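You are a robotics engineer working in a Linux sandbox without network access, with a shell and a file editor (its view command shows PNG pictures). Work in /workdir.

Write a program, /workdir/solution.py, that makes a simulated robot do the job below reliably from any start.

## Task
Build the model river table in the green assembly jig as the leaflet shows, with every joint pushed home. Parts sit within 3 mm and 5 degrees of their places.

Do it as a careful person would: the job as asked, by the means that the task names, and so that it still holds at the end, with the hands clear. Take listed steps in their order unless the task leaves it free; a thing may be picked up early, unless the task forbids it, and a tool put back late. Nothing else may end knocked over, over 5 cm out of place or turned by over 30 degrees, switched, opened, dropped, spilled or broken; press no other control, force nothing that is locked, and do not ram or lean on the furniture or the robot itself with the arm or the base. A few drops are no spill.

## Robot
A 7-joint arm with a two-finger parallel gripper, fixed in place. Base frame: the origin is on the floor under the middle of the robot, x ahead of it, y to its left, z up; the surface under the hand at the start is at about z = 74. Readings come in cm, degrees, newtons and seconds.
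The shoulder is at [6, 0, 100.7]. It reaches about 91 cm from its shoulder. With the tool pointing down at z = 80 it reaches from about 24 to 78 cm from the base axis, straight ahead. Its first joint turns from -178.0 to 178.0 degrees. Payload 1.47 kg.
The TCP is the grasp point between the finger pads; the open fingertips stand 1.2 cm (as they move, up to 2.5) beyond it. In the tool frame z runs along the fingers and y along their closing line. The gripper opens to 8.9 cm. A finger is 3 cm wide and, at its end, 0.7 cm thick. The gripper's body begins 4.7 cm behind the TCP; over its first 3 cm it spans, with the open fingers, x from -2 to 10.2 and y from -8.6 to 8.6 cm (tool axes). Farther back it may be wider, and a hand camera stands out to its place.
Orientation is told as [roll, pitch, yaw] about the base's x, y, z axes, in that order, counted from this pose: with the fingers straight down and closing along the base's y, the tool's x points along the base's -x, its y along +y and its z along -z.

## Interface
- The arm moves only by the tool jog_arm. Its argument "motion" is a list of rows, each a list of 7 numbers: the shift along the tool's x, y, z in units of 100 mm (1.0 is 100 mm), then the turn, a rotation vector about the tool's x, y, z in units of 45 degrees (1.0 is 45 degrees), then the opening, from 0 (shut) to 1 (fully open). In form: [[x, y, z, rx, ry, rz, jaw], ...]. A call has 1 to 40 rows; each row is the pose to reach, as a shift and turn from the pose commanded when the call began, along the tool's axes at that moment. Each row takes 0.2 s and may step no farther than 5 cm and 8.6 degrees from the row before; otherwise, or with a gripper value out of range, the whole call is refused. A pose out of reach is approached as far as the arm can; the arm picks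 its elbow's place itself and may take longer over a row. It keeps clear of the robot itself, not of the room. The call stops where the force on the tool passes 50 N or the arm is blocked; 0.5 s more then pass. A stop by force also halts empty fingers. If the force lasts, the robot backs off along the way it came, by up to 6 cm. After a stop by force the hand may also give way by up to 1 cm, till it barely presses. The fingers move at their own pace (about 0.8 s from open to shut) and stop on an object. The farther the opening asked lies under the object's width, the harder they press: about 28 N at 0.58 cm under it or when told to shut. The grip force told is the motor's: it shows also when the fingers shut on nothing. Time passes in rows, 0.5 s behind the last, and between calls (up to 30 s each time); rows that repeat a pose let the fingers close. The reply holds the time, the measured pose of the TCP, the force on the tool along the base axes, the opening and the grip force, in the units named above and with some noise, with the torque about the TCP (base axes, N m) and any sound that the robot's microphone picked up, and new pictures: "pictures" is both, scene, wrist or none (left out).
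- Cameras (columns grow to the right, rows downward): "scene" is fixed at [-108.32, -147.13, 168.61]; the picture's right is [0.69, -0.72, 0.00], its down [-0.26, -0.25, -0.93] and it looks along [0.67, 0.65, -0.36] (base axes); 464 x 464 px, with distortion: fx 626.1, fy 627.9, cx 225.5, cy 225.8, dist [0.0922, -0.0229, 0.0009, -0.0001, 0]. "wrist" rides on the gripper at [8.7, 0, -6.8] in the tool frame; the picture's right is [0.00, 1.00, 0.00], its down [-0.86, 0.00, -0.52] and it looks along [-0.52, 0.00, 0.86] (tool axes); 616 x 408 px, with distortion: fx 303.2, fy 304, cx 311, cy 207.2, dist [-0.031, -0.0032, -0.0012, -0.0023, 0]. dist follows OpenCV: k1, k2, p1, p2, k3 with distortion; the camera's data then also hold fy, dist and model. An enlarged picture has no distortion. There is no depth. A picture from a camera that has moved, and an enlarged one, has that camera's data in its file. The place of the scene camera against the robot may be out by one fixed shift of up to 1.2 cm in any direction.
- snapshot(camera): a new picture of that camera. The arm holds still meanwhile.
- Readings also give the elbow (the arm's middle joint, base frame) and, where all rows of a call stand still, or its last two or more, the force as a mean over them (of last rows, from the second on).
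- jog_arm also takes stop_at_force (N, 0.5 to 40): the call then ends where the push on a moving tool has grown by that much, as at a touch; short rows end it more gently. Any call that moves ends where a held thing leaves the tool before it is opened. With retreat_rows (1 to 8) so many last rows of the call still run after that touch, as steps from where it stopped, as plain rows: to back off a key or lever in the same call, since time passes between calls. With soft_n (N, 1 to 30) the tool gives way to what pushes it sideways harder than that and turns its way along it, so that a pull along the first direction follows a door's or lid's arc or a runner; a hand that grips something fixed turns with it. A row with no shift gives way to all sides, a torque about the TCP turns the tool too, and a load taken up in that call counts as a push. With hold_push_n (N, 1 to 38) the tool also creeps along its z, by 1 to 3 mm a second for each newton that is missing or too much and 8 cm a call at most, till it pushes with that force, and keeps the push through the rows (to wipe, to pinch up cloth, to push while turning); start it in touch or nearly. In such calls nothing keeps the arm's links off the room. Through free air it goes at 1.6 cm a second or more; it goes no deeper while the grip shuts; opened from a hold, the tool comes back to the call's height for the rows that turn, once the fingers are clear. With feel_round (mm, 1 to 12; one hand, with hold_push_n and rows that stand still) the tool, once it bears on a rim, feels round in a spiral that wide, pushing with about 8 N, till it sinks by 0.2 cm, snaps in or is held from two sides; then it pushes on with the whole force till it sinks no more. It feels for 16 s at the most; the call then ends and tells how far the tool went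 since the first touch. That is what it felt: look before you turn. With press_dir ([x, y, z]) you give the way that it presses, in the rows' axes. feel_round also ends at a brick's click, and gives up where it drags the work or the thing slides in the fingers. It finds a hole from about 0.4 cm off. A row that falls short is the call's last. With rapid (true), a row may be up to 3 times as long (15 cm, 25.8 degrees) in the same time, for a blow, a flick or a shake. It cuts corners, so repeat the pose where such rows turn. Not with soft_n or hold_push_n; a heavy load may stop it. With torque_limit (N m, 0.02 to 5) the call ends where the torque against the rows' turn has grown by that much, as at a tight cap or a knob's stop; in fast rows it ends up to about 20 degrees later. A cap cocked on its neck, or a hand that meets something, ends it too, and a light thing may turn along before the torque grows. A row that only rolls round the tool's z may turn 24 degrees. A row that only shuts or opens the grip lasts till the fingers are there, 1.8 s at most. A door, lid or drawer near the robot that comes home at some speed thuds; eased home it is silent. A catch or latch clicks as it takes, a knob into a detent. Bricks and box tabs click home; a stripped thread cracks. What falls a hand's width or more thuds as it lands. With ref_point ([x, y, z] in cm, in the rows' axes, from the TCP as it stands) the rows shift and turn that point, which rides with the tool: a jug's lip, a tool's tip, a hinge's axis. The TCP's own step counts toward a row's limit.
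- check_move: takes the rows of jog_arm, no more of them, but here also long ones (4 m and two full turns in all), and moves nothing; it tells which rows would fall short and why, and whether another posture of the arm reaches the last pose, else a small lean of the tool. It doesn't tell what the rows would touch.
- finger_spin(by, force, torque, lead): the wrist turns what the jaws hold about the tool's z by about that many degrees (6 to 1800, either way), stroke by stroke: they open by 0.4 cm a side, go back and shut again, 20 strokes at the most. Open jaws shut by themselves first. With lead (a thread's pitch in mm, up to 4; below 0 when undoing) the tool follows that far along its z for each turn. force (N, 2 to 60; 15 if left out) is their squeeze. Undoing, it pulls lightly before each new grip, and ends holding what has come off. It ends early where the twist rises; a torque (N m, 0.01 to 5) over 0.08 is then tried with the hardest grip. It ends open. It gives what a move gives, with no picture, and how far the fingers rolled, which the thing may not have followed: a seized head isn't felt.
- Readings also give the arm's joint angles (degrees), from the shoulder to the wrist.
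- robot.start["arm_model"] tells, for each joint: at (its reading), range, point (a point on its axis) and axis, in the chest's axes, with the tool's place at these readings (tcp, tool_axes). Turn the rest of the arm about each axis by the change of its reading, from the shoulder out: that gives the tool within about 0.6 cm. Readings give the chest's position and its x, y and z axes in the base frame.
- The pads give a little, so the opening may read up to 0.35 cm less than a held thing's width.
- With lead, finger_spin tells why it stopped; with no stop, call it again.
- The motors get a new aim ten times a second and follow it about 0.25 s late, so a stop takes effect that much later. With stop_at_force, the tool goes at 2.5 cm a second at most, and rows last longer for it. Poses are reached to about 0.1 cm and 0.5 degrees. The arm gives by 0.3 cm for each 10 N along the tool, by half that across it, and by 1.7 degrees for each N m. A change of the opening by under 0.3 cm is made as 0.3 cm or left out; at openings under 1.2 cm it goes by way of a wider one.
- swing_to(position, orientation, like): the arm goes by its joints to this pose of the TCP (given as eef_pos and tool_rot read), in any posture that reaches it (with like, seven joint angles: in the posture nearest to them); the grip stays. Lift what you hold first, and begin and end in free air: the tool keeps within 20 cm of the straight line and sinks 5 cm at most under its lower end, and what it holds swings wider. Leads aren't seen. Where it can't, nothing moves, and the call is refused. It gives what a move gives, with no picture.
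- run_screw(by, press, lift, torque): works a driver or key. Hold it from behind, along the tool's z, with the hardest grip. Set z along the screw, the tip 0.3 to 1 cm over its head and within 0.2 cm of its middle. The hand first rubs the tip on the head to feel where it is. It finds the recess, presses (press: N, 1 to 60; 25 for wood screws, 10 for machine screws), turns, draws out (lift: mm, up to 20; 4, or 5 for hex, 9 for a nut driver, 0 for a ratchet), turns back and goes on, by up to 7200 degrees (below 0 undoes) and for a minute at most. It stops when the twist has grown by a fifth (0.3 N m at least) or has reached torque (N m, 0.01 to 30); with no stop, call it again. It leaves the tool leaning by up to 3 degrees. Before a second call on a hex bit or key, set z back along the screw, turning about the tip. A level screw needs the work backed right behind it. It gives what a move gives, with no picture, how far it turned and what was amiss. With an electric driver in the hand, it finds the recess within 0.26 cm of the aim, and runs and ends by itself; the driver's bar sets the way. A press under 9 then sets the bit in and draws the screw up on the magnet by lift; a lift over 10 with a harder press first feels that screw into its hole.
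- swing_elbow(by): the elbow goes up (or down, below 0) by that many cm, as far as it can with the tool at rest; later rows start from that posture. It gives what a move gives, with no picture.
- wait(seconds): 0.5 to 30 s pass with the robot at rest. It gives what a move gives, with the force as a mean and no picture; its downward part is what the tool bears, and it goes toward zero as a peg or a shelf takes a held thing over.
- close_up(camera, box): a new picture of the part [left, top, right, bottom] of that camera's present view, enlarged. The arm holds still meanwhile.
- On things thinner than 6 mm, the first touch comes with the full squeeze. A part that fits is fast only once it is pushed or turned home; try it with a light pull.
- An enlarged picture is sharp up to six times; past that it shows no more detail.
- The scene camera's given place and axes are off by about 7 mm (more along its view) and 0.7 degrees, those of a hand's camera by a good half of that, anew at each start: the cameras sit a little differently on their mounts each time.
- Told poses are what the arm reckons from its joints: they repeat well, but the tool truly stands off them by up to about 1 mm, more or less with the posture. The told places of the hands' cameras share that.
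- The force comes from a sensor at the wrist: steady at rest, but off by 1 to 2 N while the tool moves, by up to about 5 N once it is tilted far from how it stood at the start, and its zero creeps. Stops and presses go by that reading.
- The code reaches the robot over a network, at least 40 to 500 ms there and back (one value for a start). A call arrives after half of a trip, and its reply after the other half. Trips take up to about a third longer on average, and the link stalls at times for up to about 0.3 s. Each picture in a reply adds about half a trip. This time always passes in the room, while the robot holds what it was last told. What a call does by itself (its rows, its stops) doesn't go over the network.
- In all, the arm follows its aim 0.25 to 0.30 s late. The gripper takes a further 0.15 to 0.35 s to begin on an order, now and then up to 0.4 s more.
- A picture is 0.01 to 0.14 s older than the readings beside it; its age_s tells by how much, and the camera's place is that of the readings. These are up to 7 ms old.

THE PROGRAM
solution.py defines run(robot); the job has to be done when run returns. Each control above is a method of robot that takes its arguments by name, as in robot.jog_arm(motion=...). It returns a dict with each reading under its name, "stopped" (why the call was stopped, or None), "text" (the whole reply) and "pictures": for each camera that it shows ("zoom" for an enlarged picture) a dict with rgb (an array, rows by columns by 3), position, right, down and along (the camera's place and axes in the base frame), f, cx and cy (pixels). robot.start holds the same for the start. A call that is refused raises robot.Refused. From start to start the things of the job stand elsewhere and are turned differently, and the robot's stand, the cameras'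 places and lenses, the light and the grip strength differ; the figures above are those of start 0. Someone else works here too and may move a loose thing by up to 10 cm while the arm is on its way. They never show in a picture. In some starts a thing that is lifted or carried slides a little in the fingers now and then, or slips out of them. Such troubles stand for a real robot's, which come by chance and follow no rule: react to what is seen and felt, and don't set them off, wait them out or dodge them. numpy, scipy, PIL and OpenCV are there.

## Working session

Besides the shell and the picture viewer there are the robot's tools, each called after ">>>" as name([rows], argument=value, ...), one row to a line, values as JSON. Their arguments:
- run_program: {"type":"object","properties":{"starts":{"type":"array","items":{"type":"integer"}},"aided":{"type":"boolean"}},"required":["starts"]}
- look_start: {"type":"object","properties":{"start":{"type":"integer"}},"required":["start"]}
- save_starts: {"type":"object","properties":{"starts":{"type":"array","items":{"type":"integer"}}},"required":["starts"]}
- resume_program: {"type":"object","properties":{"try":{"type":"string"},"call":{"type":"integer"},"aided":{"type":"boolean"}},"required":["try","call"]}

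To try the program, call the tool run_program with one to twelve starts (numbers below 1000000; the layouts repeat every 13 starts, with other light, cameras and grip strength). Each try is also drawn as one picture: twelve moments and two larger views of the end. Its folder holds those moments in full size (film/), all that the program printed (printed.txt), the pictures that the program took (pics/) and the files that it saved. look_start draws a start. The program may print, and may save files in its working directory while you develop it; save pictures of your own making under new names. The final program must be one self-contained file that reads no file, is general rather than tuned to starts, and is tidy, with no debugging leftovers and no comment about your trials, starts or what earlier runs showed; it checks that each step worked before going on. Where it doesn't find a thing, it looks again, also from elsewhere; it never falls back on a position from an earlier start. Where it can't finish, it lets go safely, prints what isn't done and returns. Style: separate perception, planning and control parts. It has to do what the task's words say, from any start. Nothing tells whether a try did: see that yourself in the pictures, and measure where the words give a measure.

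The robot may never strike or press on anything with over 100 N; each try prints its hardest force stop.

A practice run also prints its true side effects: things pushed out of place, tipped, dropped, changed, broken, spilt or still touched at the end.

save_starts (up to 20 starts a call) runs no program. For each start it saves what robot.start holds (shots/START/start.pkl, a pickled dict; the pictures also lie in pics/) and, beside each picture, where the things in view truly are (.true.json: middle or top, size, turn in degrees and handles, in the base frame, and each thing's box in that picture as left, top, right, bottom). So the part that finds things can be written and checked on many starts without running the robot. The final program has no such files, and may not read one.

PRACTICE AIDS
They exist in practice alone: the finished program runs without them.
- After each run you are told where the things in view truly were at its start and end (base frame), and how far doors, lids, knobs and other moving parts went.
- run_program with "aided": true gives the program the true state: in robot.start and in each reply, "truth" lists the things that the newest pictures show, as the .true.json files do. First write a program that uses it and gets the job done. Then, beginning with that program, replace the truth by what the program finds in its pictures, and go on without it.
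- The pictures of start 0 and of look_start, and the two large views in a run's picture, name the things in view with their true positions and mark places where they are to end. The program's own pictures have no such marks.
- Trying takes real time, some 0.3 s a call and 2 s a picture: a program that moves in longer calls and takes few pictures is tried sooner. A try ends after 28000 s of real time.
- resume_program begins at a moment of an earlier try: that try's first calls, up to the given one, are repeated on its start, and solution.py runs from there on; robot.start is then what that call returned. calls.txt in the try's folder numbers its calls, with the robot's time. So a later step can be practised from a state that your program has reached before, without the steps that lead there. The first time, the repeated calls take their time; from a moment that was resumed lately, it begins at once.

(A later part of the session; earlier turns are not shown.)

```bash
cd /workdir; wc -l src/*.py dev/*.py; cat src/00_head.py src/10_models.py src/15_kinds.py
```

```text
   154 src/00_head.py
   231 src/10_models.py
    22 src/15_kinds.py
   194 src/20_vision.py
   141 src/25_detect.py
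   231 src/30_locate.py
    62 src/40_kinematics.py
   481 src/45_plan.py
    88 src/60_arm.py
    43 src/65_eye.py
   220 src/70_hand.py
   211 src/75_scout.py
   110 src/80_job.py
    82 dev/base.py
    51 dev/cal.py
     4 dev/ed.py
    21 dev/lay.py
    78 dev/lib.py
     0 dev/lib_add.py
    11 dev/mont.py
    16 dev/ov.py
    32 dev/rect.py
    31 dev/refit.py
    14 dev/show.py
    23 dev/t1.py
    14 dev/t10.py
    26 dev/t11.py
    34 dev/t12.py
    17 dev/t13.py
     2 dev/t14.py
    20 dev/t15.py
    12 dev/t16.py
    28 dev/t17.py
     5 dev/t18.py
    23 dev/t19.py
    18 dev/t2.py
    13 dev/t20.py
    46 dev/t21.py
    17 dev/t22.py
    45 dev/t23.py
     7 dev/t24.py
    15 dev/t3.py
     7 dev/t4.py
    12 dev/t5.py
     9 dev/t6.py
    27 dev/t7.py
    21 dev/t8.py
    22 dev/t9.py
    37 dev/x_dev.py
    14 dev/x_dev2.py
    13 dev/x_hand.py
    16 dev/x_leaf.py
    26 dev/x_state.py
    16 dev/x_survey.py
     9 dev/x_w.py
  3122 total
"""Builds the model river table in the green jig, in the order of the leaflet.

Lengths are in cm, angles in degrees, forces in N; a pose is a 4 x 4 matrix.
Parts: geometry, models, perception, planning, control, and the job itself.
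"""
import copy
import itertools
from dataclasses import dataclass
from typing import NamedTuple

import cv2
import numpy as np
from scipy import ndimage
from scipy.interpolate import CubicSpline
from scipy.optimize import least_squares
from scipy.spatial import ConvexHull
from scipy.spatial.transform import Rotation


class Trouble(Exception):
    """A step did not work out."""


# ======================================================================================
# Geometry
# ======================================================================================

def make_pose(position=(0, 0, 0), rotation=None):
    pose = np.eye(4)
    pose[:3, 3] = position
    if rotation is not None:
        pose[:3, :3] = rotation
    return pose


def shift(x=0.0, y=0.0, z=0.0):
    return make_pose((x, y, z))


def turn(x=0.0, y=0.0, z=0.0):
    """The pose turned by this rotation vector."""
    return make_pose(rotation=cv2.Rodrigues(np.radians([x, y, z], dtype=float))[0])


def invert(pose):
    return np.linalg.inv(pose)


def carry(pose, points):
    return np.asarray(points, float) @ pose[:3, :3].T + pose[:3, 3]


def rotation_vector(pose):
    return Rotation.from_matrix(pose[:3, :3]).as_rotvec(degrees=True)


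def twist_of(pose):
    """Shift and rotation vector of a pose, as six numbers."""
    return np.r_[pose[:3, 3], rotation_vector(pose)]


def pose_of(twist):
    return shift(*twist[:3]) @ turn(*twist[3:])


def difference(first, second):
    """Distance and angle between two poses."""
    twist = twist_of(invert(first) @ second)
    return np.linalg.norm(twist[:3]), np.linalg.norm(twist[3:])


def between(first, second, step, angle_step=7.5):
    """Evenly spaced poses after the first, up to the second."""
    twist = twist_of(invert(first) @ second)
    count = int(max(1, np.ceil(np.linalg.norm(twist[:3]) / step - 1e-6), np.ceil(np.linalg.norm(twist[3:]) / angle_step)))
    return [first @ pose_of(twist * k / count) for k in range(1, count + 1)]


def heading(vector):
    return np.degrees(np.arctan2(vector[1], vector[0]))


def wrap(angle):
    return (angle + 180.0) % 360.0 - 180.0


def unit(vectors):
    return vectors / (np.linalg.norm(vectors, axis=-1, keepdims=True) + 1e-12)


def box_corners(low, high):
    return np.array(list(itertools.product(*zip(low, high))), float)


class Boxes:
    """A set of oriented boxes."""

    def __init__(self, centres, axes, halves):
        self.centres = np.reshape(centres, (-1, 3))
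        self.axes = np.reshape(axes, (-1, 3, 3))
        self.halves = np.reshape(halves, (-1, 3))

    @classmethod
    def spanning(cls, spans):
        """Upright boxes, each given by two opposite corners."""
        spans = np.reshape(np.array(spans, float), (-1, 2, 3))
        return cls(spans.mean(1), np.tile(np.eye(3), (len(spans), 1, 1)), np.abs(spans[:, 1] - spans[:, 0]) / 2)

    @classmethod
    def joined(cls, sets):
        sets = list(sets) or [cls.spanning([])]
        return cls(*(np.concatenate([getattr(s, name) for s in sets]) for name in ("centres", "axes", "halves")))

    def at(self, pose):
        return Boxes(carry(pose, self.centres), pose[:3, :3] @ self.axes, self.halves)

    def grown(self, margin):
        return Boxes(self.centres, self.axes, self.halves + margin)

    def corners(self):
        signs = box_corners((-1, -1, -1), (1, 1, 1))
        return (self.centres[:, None] + np.einsum("nij,nkj->nki", self.axes, signs * self.halves[:, None])).reshape(-1, 3)

    def gap_to(self, other, far=6.0):
        """The least gap between the two sets along a separating axis; below 0 they overlap."""
        apart = other.centres[None] - self.centres[:, None]
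        radii = np.linalg.norm(self.halves, axis=1)[:, None] + np.linalg.norm(other.halves, axis=1)
        i, j = np.nonzero(np.linalg.norm(apart, axis=2) - radii < far)
        if not len(i):
            return far
        a, b = self.axes[i].transpose(0, 2, 1), other.axes[j].transpose(0, 2, 1)
        crossed = np.cross(a[:, :, None], b[:, None]).reshape(-1, 9, 3)
        axes = np.concatenate([a, b, unit(crossed)], axis=1)
        reach = (np.abs(axes @ self.axes[i]) @ self.halves[i][:, :, None]
                 + np.abs(axes @ other.axes[j]) @ other.halves[j][:, :, None])
        gaps = (np.abs(axes @ apart[i, j][:, :, None]) - reach)[..., 0]
        gaps[:, 6:][np.linalg.norm(crossed, axis=2) < 1e-3] = -np.inf
        return min(far, gaps.max(1).min())

    def first_hit(self, eye, rays):
        """After how many of its lengths each ray from the eye meets a box."""
        hit = np.full(len(rays), np.inf)
        for centre, axes, half in zip(self.centres, self.axes, self.halves):
            start, ray = (eye - centre) @ axes, rays @ axes + 1e-9
            first, second = (-half - start) / ray, (half - start) / ray
            enter, leave = np.minimum(first, second).max(1), np.maximum(first, second).min(1)
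            hit = np.where((enter < leave) & (enter > 0), np.minimum(hit, enter), hit)
        return hit

    def hide(self, eye, points):
        """Which of the points lie behind or in a box, seen from the eye."""
        return self.first_hit(eye, points - eye) < 1


# ======================================================================================
# Models: the parts, the jig and the hand. A part's x runs along it, z up from its foot.
# ======================================================================================

class Shape:
    """A solid made of convex pieces, with sample points on its sharp edges."""

    def __init__(self, pieces, spans, circles=(), spacing=0.2):
        hulls = [ConvexHull(piece) for piece in pieces]
        self.pieces = [hull.points[hull.vertices] for hull in hulls]
        self.planes = [np.unique(hull.equations.round(7), axis=0) for hull in hulls]
        self.boxes = spans if isinstance(spans, Boxes) else Boxes.spanning(spans)
        self.vertices = np.concatenate(self.pieces)
        self.centre = (self.vertices.min(0) + self.vertices.max(0)) / 2
        self.size = np.ptp(self.vertices, axis=0)
        self.spacing = spacing
        points, tangents = self._sharp(*self._sample_edges(hulls))
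        for centre, radius in circles:
            angles = np.linspace(0, 2 * np.pi, 24, endpoint=False)
            spokes = np.c_[np.cos(angles), np.sin(angles), 0 * angles]
            points = np.r_[points, centre + radius * spokes]
            tangents = np.r_[tangents, np.cross([0, 0, 1], spokes)]
        self.points, self.tangents = points, tangents

    def _sample_edges(self, hulls):
        points, tangents = [], []
        for hull in hulls:
            for face, neighbours in enumerate(hull.neighbors):
                for corner, other in enumerate(neighbours):
                    if other < face or hull.equations[face, :3] @ hull.equations[other, :3] > 0.95:
                        continue
                    start, end = hull.points[np.delete(hull.simplices[face], corner)]
                    count = int(round(np.linalg.norm(end - start) / self.spacing))
                    for k in range(count):
                        points.append(start + (end - start) * (k + 0.5) / count)
                        tangents.append(unit(end - start))
        return np.array(points), np.array(tangents)

    def _sharp(self, points, tangents):
        """Leaves out the seams between pieces, where the solid fills half or all of a small ring."""
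        first = unit(np.cross(tangents, [0.31, 0.53, 0.79]))
        second = np.cross(tangents, first)
        angles = np.linspace(0, 2 * np.pi, 72, endpoint=False)[:, None]
        ring = points[:, None] + 0.01 * (np.cos(angles) * first[:, None] + np.sin(angles) * second[:, None])
        inside = np.zeros(ring.shape[:2], bool)
        for piece, planes in zip(self.pieces, self.planes):
            near = ((points > piece.min(0) - 0.02) & (points < piece.max(0) + 0.02)).all(1)
            inside[near] |= (ring[near] @ planes[:, :3].T + planes[:, 3] < 1e-6).all(2)
        filled = inside.mean(1)
        keep = (np.abs(filled - 0.5) > 0.05) & (filled < 0.95)
        _, distinct = np.unique(points[keep].round(3), axis=0, return_index=True)
        return points[keep][distinct], tangents[keep][distinct]

    def filling(self, count, random):
        """Points spread through the solid."""
        points = self.centre + self.size * random.uniform(-0.5, 0.5, (8 * count, 3))
        return points[np.any([(points @ planes[:, :3].T + planes[:, 3] < 0).all(1) for planes in self.planes], axis=0)][:count]

    def hide(self, eye, points):
        """Which of the points the solid hides from the eye; both in the shape's own frame."""
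        hidden = np.zeros(len(points), bool)
        rays = eye - points
        least = 0.012 / np.linalg.norm(rays, axis=1)
        for planes in self.planes:
            rate = rays @ planes[:, :3].T + 1e-12
            when = -(points @ planes[:, :3].T + planes[:, 3] + 1e-3) / rate
            enter = np.where(rate < 0, when, 0.0).max(1)
            leave = np.where(rate > 0, when, 1.0).min(1)
            hidden |= leave - np.maximum(enter, 0.0) > least
        return hidden


def strip(left, right, low, high, left_top=None, right_top=None, chamfer=0.0):
    """Convex pieces between two lines in plan; the top lines, if given, make a chamfer."""
    levels = [(left, low), (right, low), (left, high - chamfer), (right, high - chamfer),
              (left if left_top is None else left_top, high), (right if right_top is None else right_top, high)]
    return [np.array([[*line[k], z] for line, z in levels for k in (i, i + 1)]) for i in range(len(left) - 1)]


def rectangle(x0, x1, half, inset=0.0):
    x0, x1, half = x0 + inset, x1 - inset, half - inset
    return [(x0, -half), (x1, -half), (x1, half), (x0, half), (x0, -half)]


def block(x0, x1, half, low, high, chamfer=0.0):
    levels = ((0.0, low), (0.0, high - chamfer), (chamfer, high))
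    return [np.array([[x, y, z] for inset, z in levels for x, y in rectangle(x0, x1, half, inset)])]


def frame(outer, hole, low, high, chamfer=0.0, open_end=False):
    """A block with a rectangular hole; an open end, towards -x, is left without a chamfer."""
    top = rectangle(outer[0] - chamfer * open_end, *outer[1:], chamfer)
    return strip(rectangle(*outer), rectangle(*hole), low, high, top, rectangle(*hole, -chamfer), chamfer)


def plate(profile, half):
    return [np.array([[x, y, z] for x, z in profile for y in (-half, half)])]


def peg(x, radius, low, high):
    angles = np.linspace(0, 2 * np.pi, 24, endpoint=False)
    return [np.array([[x + radius * np.cos(a), radius * np.sin(a), z] for a in angles for z in (low, high)])]


def mirrored(pieces, axis=0):
    flip = np.where(np.arange(3) == axis, -1, 1)
    return list(pieces) + [np.array(piece) * flip for piece in pieces]


TRESTLE = 9.5                   # from the jig's middle to each foot, leg and bearer
MORTISE = (1.37, 2.83, 0.63)
DOWEL = 5.2
JIG_PLATE = 0.9
JIG_SCREWS = np.array([[x, y, 0.05] for x in (-4.5, 4.5) for y in (-6.6, 6.6)])
RIVER_BANK = CubicSpline(np.arange(-15, 15.1, 1.5),
                         [2.74, 2.70, 2.40, 1.93, 1.47, 1.12, 0.99, 1.11, 1.43, 1.82, 2.17,
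                          2.40, 2.49, 2.46, 2.39, 2.30, 2.19, 2.07, 1.91, 1.68, 1.40])
BANK_STEPS = np.linspace(-15, 15, 41)
BANK_SPANS = np.linspace(-15, 15, 21)


def foot_shape():
    half = (plate([(3.6, 1.2), (6, 1.2), (6, 1.6), (3.6, 2.54)], 1.3)
            + frame((0.83, 3.6, 1.3), MORTISE, 1.2, 2.6, 0.06))
    return Shape(block(-6, 6, 1.3, 0, 1.2) + mirrored(half),
                 [[(-6, -1.3, 0), (6, 1.3, 1.6)], [(-4.8, -1.3, 1.6), (4.8, 1.3, 2.6)]])


def rail_shape():
    pieces = block(-12, 12, 0.8, 0.7, 2.05, 0.04) + block(-8.15, 8.15, 0.8, 0, 0.7)
    return Shape(pieces + mirrored(block(10.85, 12, 0.8, 0, 0.7)), [[(-12, -0.8, 0), (12, 0.8, 2.05)]])


def leg_shape():
    half = (block(1.4, 2.8, 0.6, 0, 1.35) + plate([(0.83, 4.3), (2.8, 4.3), (2.8, 9.8), (0.91, 9.8), (0.83, 9.72)], 0.6)
             + block(1.4, 2.8, 0.6, 9.8, 11.38, 0.05)
            + plate([(2.8, 5.4), (4.7, 9.1), (4.7, 9.8), (2.8, 9.8)], 0.6))
    spans = [[(0.83, -0.6, 4.3), (2.8, 0.6, 9.85)], [(2.8, -0.6, 6.2), (4.7, 0.6, 9.85)],
             [(1.4, -0.6, 9.85), (2.8, 0.6, 11.35)]]
    return Shape(block(-2.8, 2.8, 0.6, 1.35, 4.3) + mirrored(half),
                 [[(-2.8, -0.6, 0), (2.8, 0.6, 4.3)]] + mirrored(spans))


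def stretcher_shape():
    end = frame((8.87, 13.5, 0.8), (10.05, 11.53, 0.39), 0, 2.2)
    return Shape(block(-8.87, 8.87, 1.2, 0, 2.2) + mirrored(end),
                 [[(-8.87, -1.2, 0), (8.87, 1.2, 2.2)], [(-13.5, -0.8, 0), (13.5, 0.8, 2.2)]])


def wedge_shape():
    return Shape(plate([(-0.5, 0), (0.5, 0), (0.85, 5.2), (-0.85, 5.2)], 0.35),
                 [[(-0.85, -0.35, 0), (0.85, 0.35, 5.2)]], spacing=0.1)


def bearer_shape():
    half = frame((0, 6.8, 1.3), MORTISE, 0, 1.6, 0.06, open_end=True) + peg(DOWEL, 0.39, 1.6, 3.1)
    rims = [((x, 0, z), radius) for x in (-DOWEL, DOWEL) for z, radius in ((3.1, 0.4), (3.2, 0.3))]
    pegs = mirrored([[(DOWEL - 0.4, -0.4, 1.6), (DOWEL + 0.4, 0.4, 3.2)]])
    return Shape(mirrored(half), [[(-6.8, -1.3, 0), (6.8, 1.3, 1.6)]] + pegs, rims)


def bank_spans(lower, upper):
    return [[(a, min(lower(a), lower(b)), 0), (b, max(upper(a), upper(b)), 1.6)]
            for a, b in zip(BANK_SPANS, BANK_SPANS[1:])]


def walnut_shape():
    """Its origin lies midway between its two holes."""
    def live_edge(x):
        return RIVER_BANK(x) + 0.05 - DOWEL
    straight, live = np.c_[BANK_STEPS, np.full(len(BANK_STEPS), 2.2)], np.c_[BANK_STEPS, live_edge(BANK_STEPS)]
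    pieces = strip(straight, live, 0, 1.6, None, live + [0, 0.12], 0.12)
    holes = [((x, 0, 1.6), 0.44) for x in (-TRESTLE, TRESTLE)]
    return Shape(pieces, bank_spans(live_edge, lambda x: 2.2), holes, spacing=0.25)


def river_shape():
    pieces = strip(np.c_[BANK_STEPS, RIVER_BANK(BANK_STEPS)], np.c_[BANK_STEPS, -RIVER_BANK(-BANK_STEPS)], 0, 1.6)
    return Shape(pieces, bank_spans(lambda x: -RIVER_BANK(-x), RIVER_BANK), spacing=0.25)


def jig_shape():
    """Its origin lies in the middle of the plate's top."""
    def wall(half, start, end):
        return [(TRESTLE - half, start), (TRESTLE - half, end), (TRESTLE + half, end), (TRESTLE + half, start)]
    pocket = strip(wall(2.55, 3, 7.25), wall(1.35, 3, 6.05), 0, 0.6, wall(2.43, 3.12, 7.13), wall(1.47, 3.12, 6.17), 0.12)
    walls = mirrored(mirrored([[(TRESTLE - 2.55, 3, 0), (TRESTLE + 2.55, 7.25, 0.6)]]), 1)
    return Shape(block(-14, 14, 8, -JIG_PLATE, 0) + mirrored(mirrored(pocket), 1),
                 [[(-14, -8, -JIG_PLATE), (14, 8, 0)]] + walls, spacing=0.3)


def holder_shape():
    return Shape(block(-10, 10, 4, 0, 2), [[(-10, -4, 0), (10, 4, 2)]], spacing=0.3)


def leaflet_shape():
    """Its origin lies in the middle of its lower edge; it leans back towards +y."""
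    board = np.array([[x, y + back, z] for x in (-21, 21) for y, z in ((0, 0), (13.4, 26.5)) for back in (0, 0.3)])
    slab = Boxes.spanning([[(-21, 0, 0), (21, 6, 29.7)]]).at(turn(x=-26.8))
    return Shape([board], Boxes.joined([slab, Boxes.spanning([[(-21, 11, 0), (21, 19.3, 21)]])]), spacing=0.6)


FULL_GAP = 8.89
FINGERS_DOWN = make_pose(rotation=np.diag([-1.0, 1.0, -1.0]))
CAMERA_MOUNT = make_pose((8.649, 0, -6.762), Rotation.from_euler("xyz", [-31.137, 0, 90], degrees=True).as_matrix())


def fingertip(gap):
    """How far the fingertips stand beyond the TCP at this opening."""
    return np.sqrt(5.5 ** 2 - (gap / 2 - 0.895) ** 2) - 3.004


def finger_boxes(gap):
    pad, tip = gap / 2, fingertip(gap)
    return Boxes.spanning(mirrored([[(-1.55, pad, tip - 3.9), (1.55, pad + 0.7, tip)],
                                    [(-0.85, pad, tip - 3.9), (0.85, pad + 1.35, tip - 0.75)],
                                    [(-1.5, pad, -6), (1.5, pad + 2.0, tip - 3.9)],
                                    [(-0.9, pad, -6), (0.9, pad + 3.0, tip - 4.6)],
                                    [(-0.9, pad, -9), (0.9, min(pad + 5.3, 8.9), tip - 5.3)]], 1))


PALM = Boxes.spanning([[(-2.3, -5.2, -8), (3.3, 5.2, -4.7)], [(-4, -5.2, -16), (4, 5.2, -8)],
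                       [(-5.9, -1.8, -12.4), (-3, 1.8, -8.1)], [(-4.2, -4.2, -30), (4.2, 4.2, -16)],
                       [(-1.1, -5.8, -18.4), (1.1, 5.8, -16.2)]])
CAMERA_BODY = Boxes.spanning([[(7.6, -1.8, -10.3), (11.2, 1.8, -6.3)], [(3.5, -1.2, -13.2), (8.8, 1.2, -8.8)]])


def hand_boxes(gap):
    return Boxes.joined([finger_boxes(gap), PALM.grown(0.2), CAMERA_BODY.grown(0.3)])


@dataclass(frozen=True, eq=False)
class Kind:
    name: str
    shape: Shape
    material: str
    symmetric: bool = True      # the same after half a turn about its z


FOOT = Kind("foot", foot_shape(), "cherry")
RAIL = Kind("foot rail", rail_shape(), "cherry")
LEG = Kind("leg", leg_shape(), "maple")
STRETCHER = Kind("stretcher", stretcher_shape(), "maple")
WEDGE = Kind("wedge", wedge_shape(), "padauk")
BEARER = Kind("bearer", bearer_shape(), "cherry")
WALNUT = Kind("walnut half", walnut_shape(), "walnut", symmetric=False)
RIVER = Kind("river", river_shape(), "resin")
JIG = Kind("jig", jig_shape(), "green")
HOLDER = Kind("slotted block", holder_shape(), "oak")
LEAFLET = Kind("leaflet", leaflet_shape(), "paper", symmetric=False)
BENCH = 74.0
```

```bash
cd /workdir; cat src/20_vision.py src/25_detect.py
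```

```text
# ======================================================================================
# Perception
# ======================================================================================

class Shot:
    """One picture of the hand camera. `told` is its reported pose, `mount_error` the correction."""

    def __init__(self, picture, mount_error, gap, enlarged=False):
        u, _, vt = np.linalg.svd(np.c_[picture["right"], picture["down"], picture["along"]])
        self.told = make_pose(picture["position"], u @ vt)
        self.pose = self.told @ mount_error
        self.tool = self.told @ invert(CAMERA_MOUNT)
        self.rgb = np.asarray(picture["rgb"])
        self.focal = np.array([picture["f"], picture.get("fy", picture["f"])], float)
        self.middle = np.array([picture["cx"], picture["cy"]], float)
        self.distortion = list(picture.get("dist", ()))
        self.enlarged = enlarged
        self.fingers = finger_boxes(gap).grown(0.08).at(self.tool)
        self._blurred = {}

    @property
    def eye(self):
        return self.pose[:3, 3]

    def project(self, points):
        """Pixel coordinates and depths of points."""
        local = (points - self.eye) @ self.pose[:3, :3]
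        depth = np.maximum(local[..., 2], 1e-3)
        x, y = np.clip(local[..., 0] / depth, -1.6, 1.6), np.clip(local[..., 1] / depth, -1.6, 1.6)
        if self.distortion:
            k1, k2, p1, p2, k3 = self.distortion
            r2 = x * x + y * y
            gain = 1 + r2 * (k1 + r2 * (k2 + r2 * k3))
            x, y = (x * gain + 2 * p1 * x * y + p2 * (r2 + 2 * x * x),
                    y * gain + p1 * (r2 + 2 * y * y) + 2 * p2 * x * y)
        return np.stack([x, y], axis=-1) * self.focal + self.middle, depth

    def covers(self, pixels, border=3):
        height, width = self.rgb.shape[:2]
        return ((pixels > border) & (pixels < [width - 1 - border, height - 1 - border])).all(-1)

    def sees(self, points):
        seen = self.covers(self.project(points)[0])
        seen[seen] = ~self.fingers.hide(self.eye, points[seen])
        return seen

    def depths(self, boxes):
        """For each pixel, the depth at which the boxes are met."""
        height, width = self.rgb.shape[:2]
        pixels = np.stack(np.meshgrid(np.arange(0.5, width, 2), np.arange(0.5, height, 2)), axis=-1)
        flat = cv2.undistortPoints(((pixels - self.middle) / self.focal).reshape(-1, 1, 2), np.eye(3), np.array(self.distortion or [0.0] * 5))
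        hits = boxes.first_hit(self.eye, np.c_[flat[:, 0], np.ones(len(flat))] @ self.pose[:3, :3].T)
        return cv2.resize(np.minimum(hits, 1e3).reshape(pixels.shape[:2]).astype(np.float32), (width, height), interpolation=cv2.INTER_NEAREST)

    def log_image(self, blur):
        blur = round(blur * 2) / 2
        if blur not in self._blurred:
            self._blurred[blur] = cv2.GaussianBlur(np.log(self.rgb.astype(np.float32) + 25), (0, 0), blur)
        return self._blurred[blur]

    def colours(self):
        """Log of red over green, of blue over green, and of green."""
        logs = np.log(cv2.GaussianBlur(self.rgb.astype(np.float32), (0, 0), 0.8) + 4)
        return np.dstack([logs[..., 0] - logs[..., 1], logs[..., 2] - logs[..., 1], logs[..., 1]])


def sample(image, pixels):
    """Bilinear values of an image at an array of pixel coordinates."""
    grid = pixels.reshape(len(pixels), -1, 2).astype(np.float32)
    values = cv2.remap(image, grid, None, cv2.INTER_LINEAR, borderMode=cv2.BORDER_REPLICATE)
    return values.reshape(pixels.shape[:-1] + image.shape[2:])


class EdgeMatches(NamedTuple):
    """For each model edge point, the nearest steps in the picture across that edge."""
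    points: np.ndarray
    offsets: np.ndarray         # cm, at the point's distance
    strengths: np.ndarray       # 0 to 1
    slopes: np.ndarray          # change of the offset with the six numbers of the pose
    pixel: np.ndarray           # cm per pixel


def match_edges(shape, pose, about, shot, visible, reach):
    points, tangents = shape.points[visible], shape.tangents[visible]
    pixels, depth = shot.project(carry(pose, points))
    ahead = shot.project(carry(pose, points + 0.01 * tangents))[0] - pixels
    pixel = depth / shot.focal[0]
    along = unit(ahead)
    across = along[:, ::-1] * [1, -1]
    step = np.maximum(0.7, reach / pixel / 16)
    image = shot.log_image(max(1.0, 0.8 * np.median(step)))
    grid = (pixels[:, None, None] + step[:, None, None, None]
            * (np.arange(-18, 19)[:, None, None] * across[:, None, None] + 1.5 * np.arange(-2, 3)[:, None] * along[:, None, None]))
    values = sample(image, grid)
    profile = values.mean(2)
    rise = np.linalg.norm(profile[:, 2:] - profile[:, :-2], axis=2)
    drift = np.linalg.norm(values[:, 1:-1, 4] - values[:, 1:-1, 0], axis=2) / 3
    before, here, after = rise[:, :-2], rise[:, 1:-1], rise[:, 2:]
    contrast = np.maximum(here - 1.5 * drift[:, 1:-1] - 0.012, 0)
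    strength = contrast / (contrast + 0.05) * (here >= before) * (here > after) * shot.covers(grid[:, 2:-2, 2], 1)
    place = np.arange(-16, 17) + np.clip(0.5 * (after - before) / (2 * here - before - after + 1e-9), -0.5, 0.5)
    best = np.argsort(-strength, axis=1)[:, :5]
    slopes = np.empty((len(points), 6))
    for k, nudge in enumerate(np.eye(6) * 0.01):
        moved = shot.project(carry(pose @ about @ pose_of(nudge) @ invert(about), points))[0]
        slopes[:, k] = ((moved - pixels) * across).sum(1) * pixel / 0.01
    usable = np.linalg.norm(ahead, axis=1) * pixel > 0.003
    offsets = np.take_along_axis(place, best, 1) * (step * pixel)[:, None]
    return EdgeMatches(points[usable], offsets[usable], np.take_along_axis(strength, best, 1)[usable],
                       slopes[usable], pixel[usable])


@dataclass
class Fit:
    pose: np.ndarray
    support: float = 0.0        # the share of the visible edges that the pictures show
    weakest: float = 0.0        # the same for the edges that fix the pose's worst backed direction
    seen: float = 0.0           # cm of visible edge
    spread: np.ndarray = None   # standard deviations of the six numbers of the pose

    @property
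    def sound(self):
        return self.support > 0.45 and self.weakest > 0.16


def in_sight(eye, points, occluders):
    """Which of the points none of the (shape, pose) pairs hides from the eye."""
    visible = np.ones(len(points), bool)
    for shape, pose in occluders:
        back = invert(pose)
        visible[visible] = ~shape.hide(carry(back, eye), carry(back, points[visible]))
    return visible


def visible_edges(shape, pose, shot, occluders):
    points = carry(pose, shape.points)
    visible = shot.sees(points)
    visible[visible] = in_sight(shot.eye, points[visible], [(shape, pose)] + list(occluders))
    return visible


def align(matches, trust, prior, strayed, starts, widths):
    """The change of pose that lays most edge points on a step in the picture, and its certainty."""
    changes = np.array(starts)
    for width in widths:
        errors = matches.offsets - (changes @ matches.slopes.T)[..., None]
        likely = matches.strengths * np.exp(-0.5 * errors ** 2 / (width ** 2 + (0.6 * matches.pixel[:, None]) ** 2))
        total = likely.sum(2) + 0.15
        normals = (matches.slopes.T * (trust * (1 - 0.15 / total))[:, None]) @ matches.slopes + prior
        pulls = (trust * (likely * errors).sum(2) / total) @ matches.slopes - (strayed + changes) @ prior
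        changes = changes + np.linalg.solve(normals, pulls[..., None])[..., 0]
    merits = (np.log(total) @ (trust * (width ** 2 + (0.6 * matches.pixel) ** 2))
              - 0.5 * np.einsum("ki,ij,kj->k", strayed + changes, prior, strayed + changes))
    return changes[merits.argmax()], normals[merits.argmax()]


def fit_pose(shape, guess, shots, leeway, reach, occluders=(), about=None, start=None):
    """Lays the shape's edges on those of the pictures.

    `leeway` gives how far each of the six numbers of the pose may be off, in the frame `about`
    (by default at the shape's centre); `reach` how far an edge may lie from where the search starts.
    """
    about = shift(*shape.centre) if about is None else about
    pose, prior = guess if start is None else start, np.diag(1 / np.square(leeway))
    reaches = [reach]
    while reaches[-1] > 0.2:
        reaches.append(max(0.2, reaches[-1] / 2.5))
    for level in reaches + [0.08]:
        found = []
        for shot in shots:
            visible = visible_edges(shape, pose, shot, occluders)
            if visible.sum() >= 8:
                found.append(match_edges(shape, pose, about, shot, visible, level))
        if not sum(len(matches.pixel) for matches in found):
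            return Fit(guess, spread=np.array(leeway, float))
        matches = EdgeMatches(*(np.concatenate(column) for column in zip(*found)))
        strayed = twist_of(invert(guess @ about) @ pose @ about)
        trust = shape.spacing / (0.035 ** 2 + (0.6 * matches.pixel) ** 2)
        change, normal = align(matches, trust, prior, strayed, [np.zeros(6)], np.geomspace(0.6 * level, 0.15 * level, 12))
        if level == reaches[-1]:
            variances, directions = np.linalg.eigh(np.linalg.inv(matches.slopes.T @ matches.slopes / len(trust) / 0.04 ** 2 + prior))
            starts = change + RESTARTS @ (directions * np.sqrt(variances)).T
            change, normal = align(matches, trust, prior, strayed, starts, np.geomspace(0.03, 0.012, 8))
        pose = pose @ about @ pose_of(change) @ invert(about)
    close = np.abs(matches.offsets - (matches.slopes @ change)[:, None]) < np.maximum(0.03, 0.9 * matches.pixel[:, None])
    shown = np.minimum((matches.strengths * close).max(1) / 0.4, 1)
    expected, confirmed = ((matches.slopes.T * (trust * weight)) @ matches.slopes + prior for weight in (1.0, shown))
    weakest = np.linalg.eigvals(np.linalg.solve(expected, confirmed)).real.min()
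    return Fit(pose, shown.mean(), weakest, len(trust) * shape.spacing, np.sqrt(np.diag(np.linalg.inv(normal))))


RESTARTS = np.r_[np.zeros((1, 6)), 1.3 * np.eye(6), -1.3 * np.eye(6), 0.7 * np.random.default_rng(0).normal(size=(12, 6))]


# Each material's tint against the grey bench (log red/green, log blue/green), and its scatter.
TINTS = {"bench": (0.0, 0.0, 0.05), "green": (-0.10, -0.12, 0.045), "cherry": (0.39, -0.28, 0.09),
         "maple": (0.12, -0.18, 0.06), "oak": (0.15, -0.23, 0.06), "padauk": (0.66, -0.24, 0.14),
         "walnut": (0.25, -0.17, 0.075), "resin": (-0.42, 0.42, 0.33), "paper": (0.0, 0.0, 0.12)}


def bench_tint(shot):
    """The commonest nearly grey colour of a picture taken over the bench."""
    colours = shot.colours().reshape(-1, 3)
    tints = colours[(np.abs(colours[:, :2]) < 0.2).all(1) & (np.abs(colours[:, 2] - np.log(135)) < 0.3), :2]
    tint = np.median(tints, axis=0)
    for radius in (0.1, 0.05, 0.03):
        tint = np.median(tints[np.linalg.norm(tints - tint, axis=1) < radius], axis=0)
    return tint


def likeness(shot, material, tint):
    """For each pixel, from 0 to 1, how much it looks like the material."""
    colours = shot.colours()
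    *wanted, scatter = TINTS[material]
    score = np.exp(-(np.square(colours[..., :2] - tint - wanted).sum(2) / scatter ** 2) ** 2 / 8)
    if material == "paper":
        score = cv2.morphologyEx(score * np.clip((colours[..., 2] - np.log(120)) / 0.6, 0, 1), cv2.MORPH_CLOSE, np.ones((5, 5)))
    return score.astype(np.float32)


def kinship(shot, material, tint):
    """For each pixel, from 0 to 1, whether it could be the material in any light: wood is warm, resin blue."""
    colours = shot.colours()
    warmth = (colours[..., 0] - colours[..., 1] - tint[0] + tint[1]) * np.sign(np.subtract(*TINTS[material][:2]))
    return np.clip((warmth - 0.08) / 0.1, 0, 1).astype(np.float32)


class PlanView:
    """Pictures laid onto level planes over a square of the bench."""
    CELL = 0.3

    def __init__(self, shots, tint, middle, half):
        self.shots, self.tint = shots, tint
        self.origin = np.asarray(middle[:2]) - half
        steps = np.arange(0, 2 * half, self.CELL)
        self.grid = np.stack(np.meshgrid(steps, steps), axis=-1) + self.origin

    def cells(self, points):
        return (points[..., :2] - self.origin) / self.CELL

    def layer(self, material, height):
        """The likeness to the material at this height, steep and near views counting most."""
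        points = np.dstack([self.grid, np.full(self.grid.shape[:2], height)])
        total, weights = np.zeros(points.shape[:2]), np.full(points.shape[:2], 1e-9)
        for shot in self.shots:
            coarse = points[::4, ::4]
            seen = shot.sees(coarse.reshape(-1, 3)).reshape(coarse.shape[:2])
            seen = np.kron(ndimage.binary_erosion(seen, border_value=1), np.ones((4, 4)))[:len(points), :len(points)]
            weight = seen * ((shot.eye[2] - height) / np.linalg.norm(points - shot.eye, axis=2)) ** 12
            total += weight * sample(likeness(shot, material, self.tint), shot.project(points)[0])
            weights += weight
        return (total / weights).astype(np.float32)

    @classmethod
    def outline(cls, pieces, half):
        """The pieces seen from above, in a square picture about their origin."""
        mask = np.zeros((2 * half + 1, 2 * half + 1), np.uint8)
        for piece in pieces:
            corners = np.round((piece[:, :2] / cls.CELL + half) * 16).astype(np.int32)
            cv2.fillConvexPoly(mask, cv2.convexHull(corners), 1, shift=4)
        return mask

    def matches(self, kind, rest, count):
        """The best places for a thing that lies in the pose `rest`, shifted and turned on the level."""
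        shape = kind.shape
        corners = carry(rest, shape.vertices)
        layer = self.layer(kind.material, min(corners[:, 2].max(), corners[:, 2].min() + 1.6))
        radius = np.linalg.norm(corners[:, :2], axis=1).max()
        half = int(radius / self.CELL) + 5
        best, best_angle = np.zeros_like(layer), np.zeros_like(layer)
        for angle in np.arange(0, 180 if kind.symmetric and rest[2, 2] > 0.9 else 360, min(10, 50 / radius)):
            inside = self.outline([carry(turn(z=angle) @ rest, piece) for piece in shape.pieces], half)
            ring = cv2.dilate(inside, np.ones((7, 7))) - cv2.dilate(inside, np.ones((3, 3)))
            score = cv2.filter2D(layer, -1, inside / inside.sum() - ring / ring.sum(), borderType=cv2.BORDER_CONSTANT)
            best_angle[score > best] = angle
            best = np.maximum(best, score)
        found = []
        while len(found) < count and best.max() > 0.25:
            row, column = np.unravel_index(best.argmax(), best.shape)
            found.append((best.max(), shift(*self.grid[row, column]) @ turn(z=best_angle[row, column]) @ rest))
            cv2.circle(best, (int(column), int(row)), int(max(2.0, 0.25 * radius) / self.CELL), 0, -1)
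        return found


class SpaceView:
    """Cells of the space over a square of the bench, each with how surely something unknown of one material fills it."""

    def __init__(self, shots, tint, material, known, middle, half, cell):
        self.cell, self.origin = cell, np.r_[middle[:2] - half, BENCH - cell / 2]
        across, up = np.arange(0, 2 * half, cell), np.arange(0, 28, cell)
        self.grid = np.stack(np.meshgrid(across, across, up, indexing="ij"), axis=-1) + self.origin
        twins = [thing for thing in known if np.allclose(TINTS[thing.kind.material][:2], TINTS[material][:2], atol=0.14)]
        views, empty, strange = np.zeros((3,) + self.grid.shape[:3], np.float32)
        for shot in shots:
            pixels, depth = shot.project(self.grid)
            solid = Boxes.joined([shot.fingers] + [thing.boxes for thing in known if thing.kind is not LEAFLET])
            seen = shot.covers(pixels) & (depth < sample(shot.depths(solid), pixels) + 0.3)
            unexplained = shot.depths(Boxes.joined(thing.boxes for thing in twins).grown(0.25)) > 500
            views += seen
            empty += seen * (1 - sample(cv2.dilate(kinship(shot, material, tint), np.ones((2, 2))), pixels))
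            strange += seen * sample(cv2.dilate(likeness(shot, material, tint), np.ones((3, 3))) * unexplained, pixels)
        filled = np.exp(-1.2 * empty) * (0.3 + 0.7 * np.minimum(1, strange / np.maximum(2.5, 0.6 * views)))
        filled[..., 0] = 0
        self.seeds, self.filled = self.grid[filled > 0.7], ndimage.gaussian_filter(filled, 0.6)

    def places(self, shape, count=120):
        """Poses in which the shape covers the filled cells well, with their scores; the best first."""
        random = np.random.default_rng(0)
        filling = shape.filling(150, random) - shape.centre

        def scores(centres, rotations):
            cells = (centres[:, None] + filling @ rotations.transpose(0, 2, 1) - self.origin) / self.cell
            return ndimage.map_coordinates(self.filled, cells.transpose(2, 0, 1), order=1).mean(1)
        if len(self.seeds) < 3:
            return []
        centres = random.choice(self.seeds, 80 * count)
        rotations = Rotation.from_quat(random.normal(size=(len(centres), 4))).as_matrix()
        best = scores(centres, rotations)
        kept = np.argsort(-best)[:count]
        centres, rotations, best = centres[kept], rotations[kept], best[kept]
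        for scale in np.geomspace(2.0, 0.15, 400):
            steps = scale * random.normal(size=(count, 6)) * (random.random((count, 6)) < 0.4)
            moved = centres + np.einsum("nij,nj->ni", rotations, steps[:, :3])
            turned = rotations @ Rotation.from_rotvec(steps[:, 3:] / shape.size.max() * 2).as_matrix()
            tried = scores(moved, turned)
            better = tried > best
            centres[better], rotations[better], best[better] = moved[better], turned[better], tried[better]
        return [(best[k], make_pose(centres[k], rotations[k]) @ shift(*-shape.centre)) for k in np.argsort(-best)]


def nearest_shots(shots, point, count):
    seeing = [shot for shot in shots if shot.sees(point[None])[0]]
    return sorted(seeing, key=lambda shot: np.linalg.norm(shot.eye - point))[:count]
```

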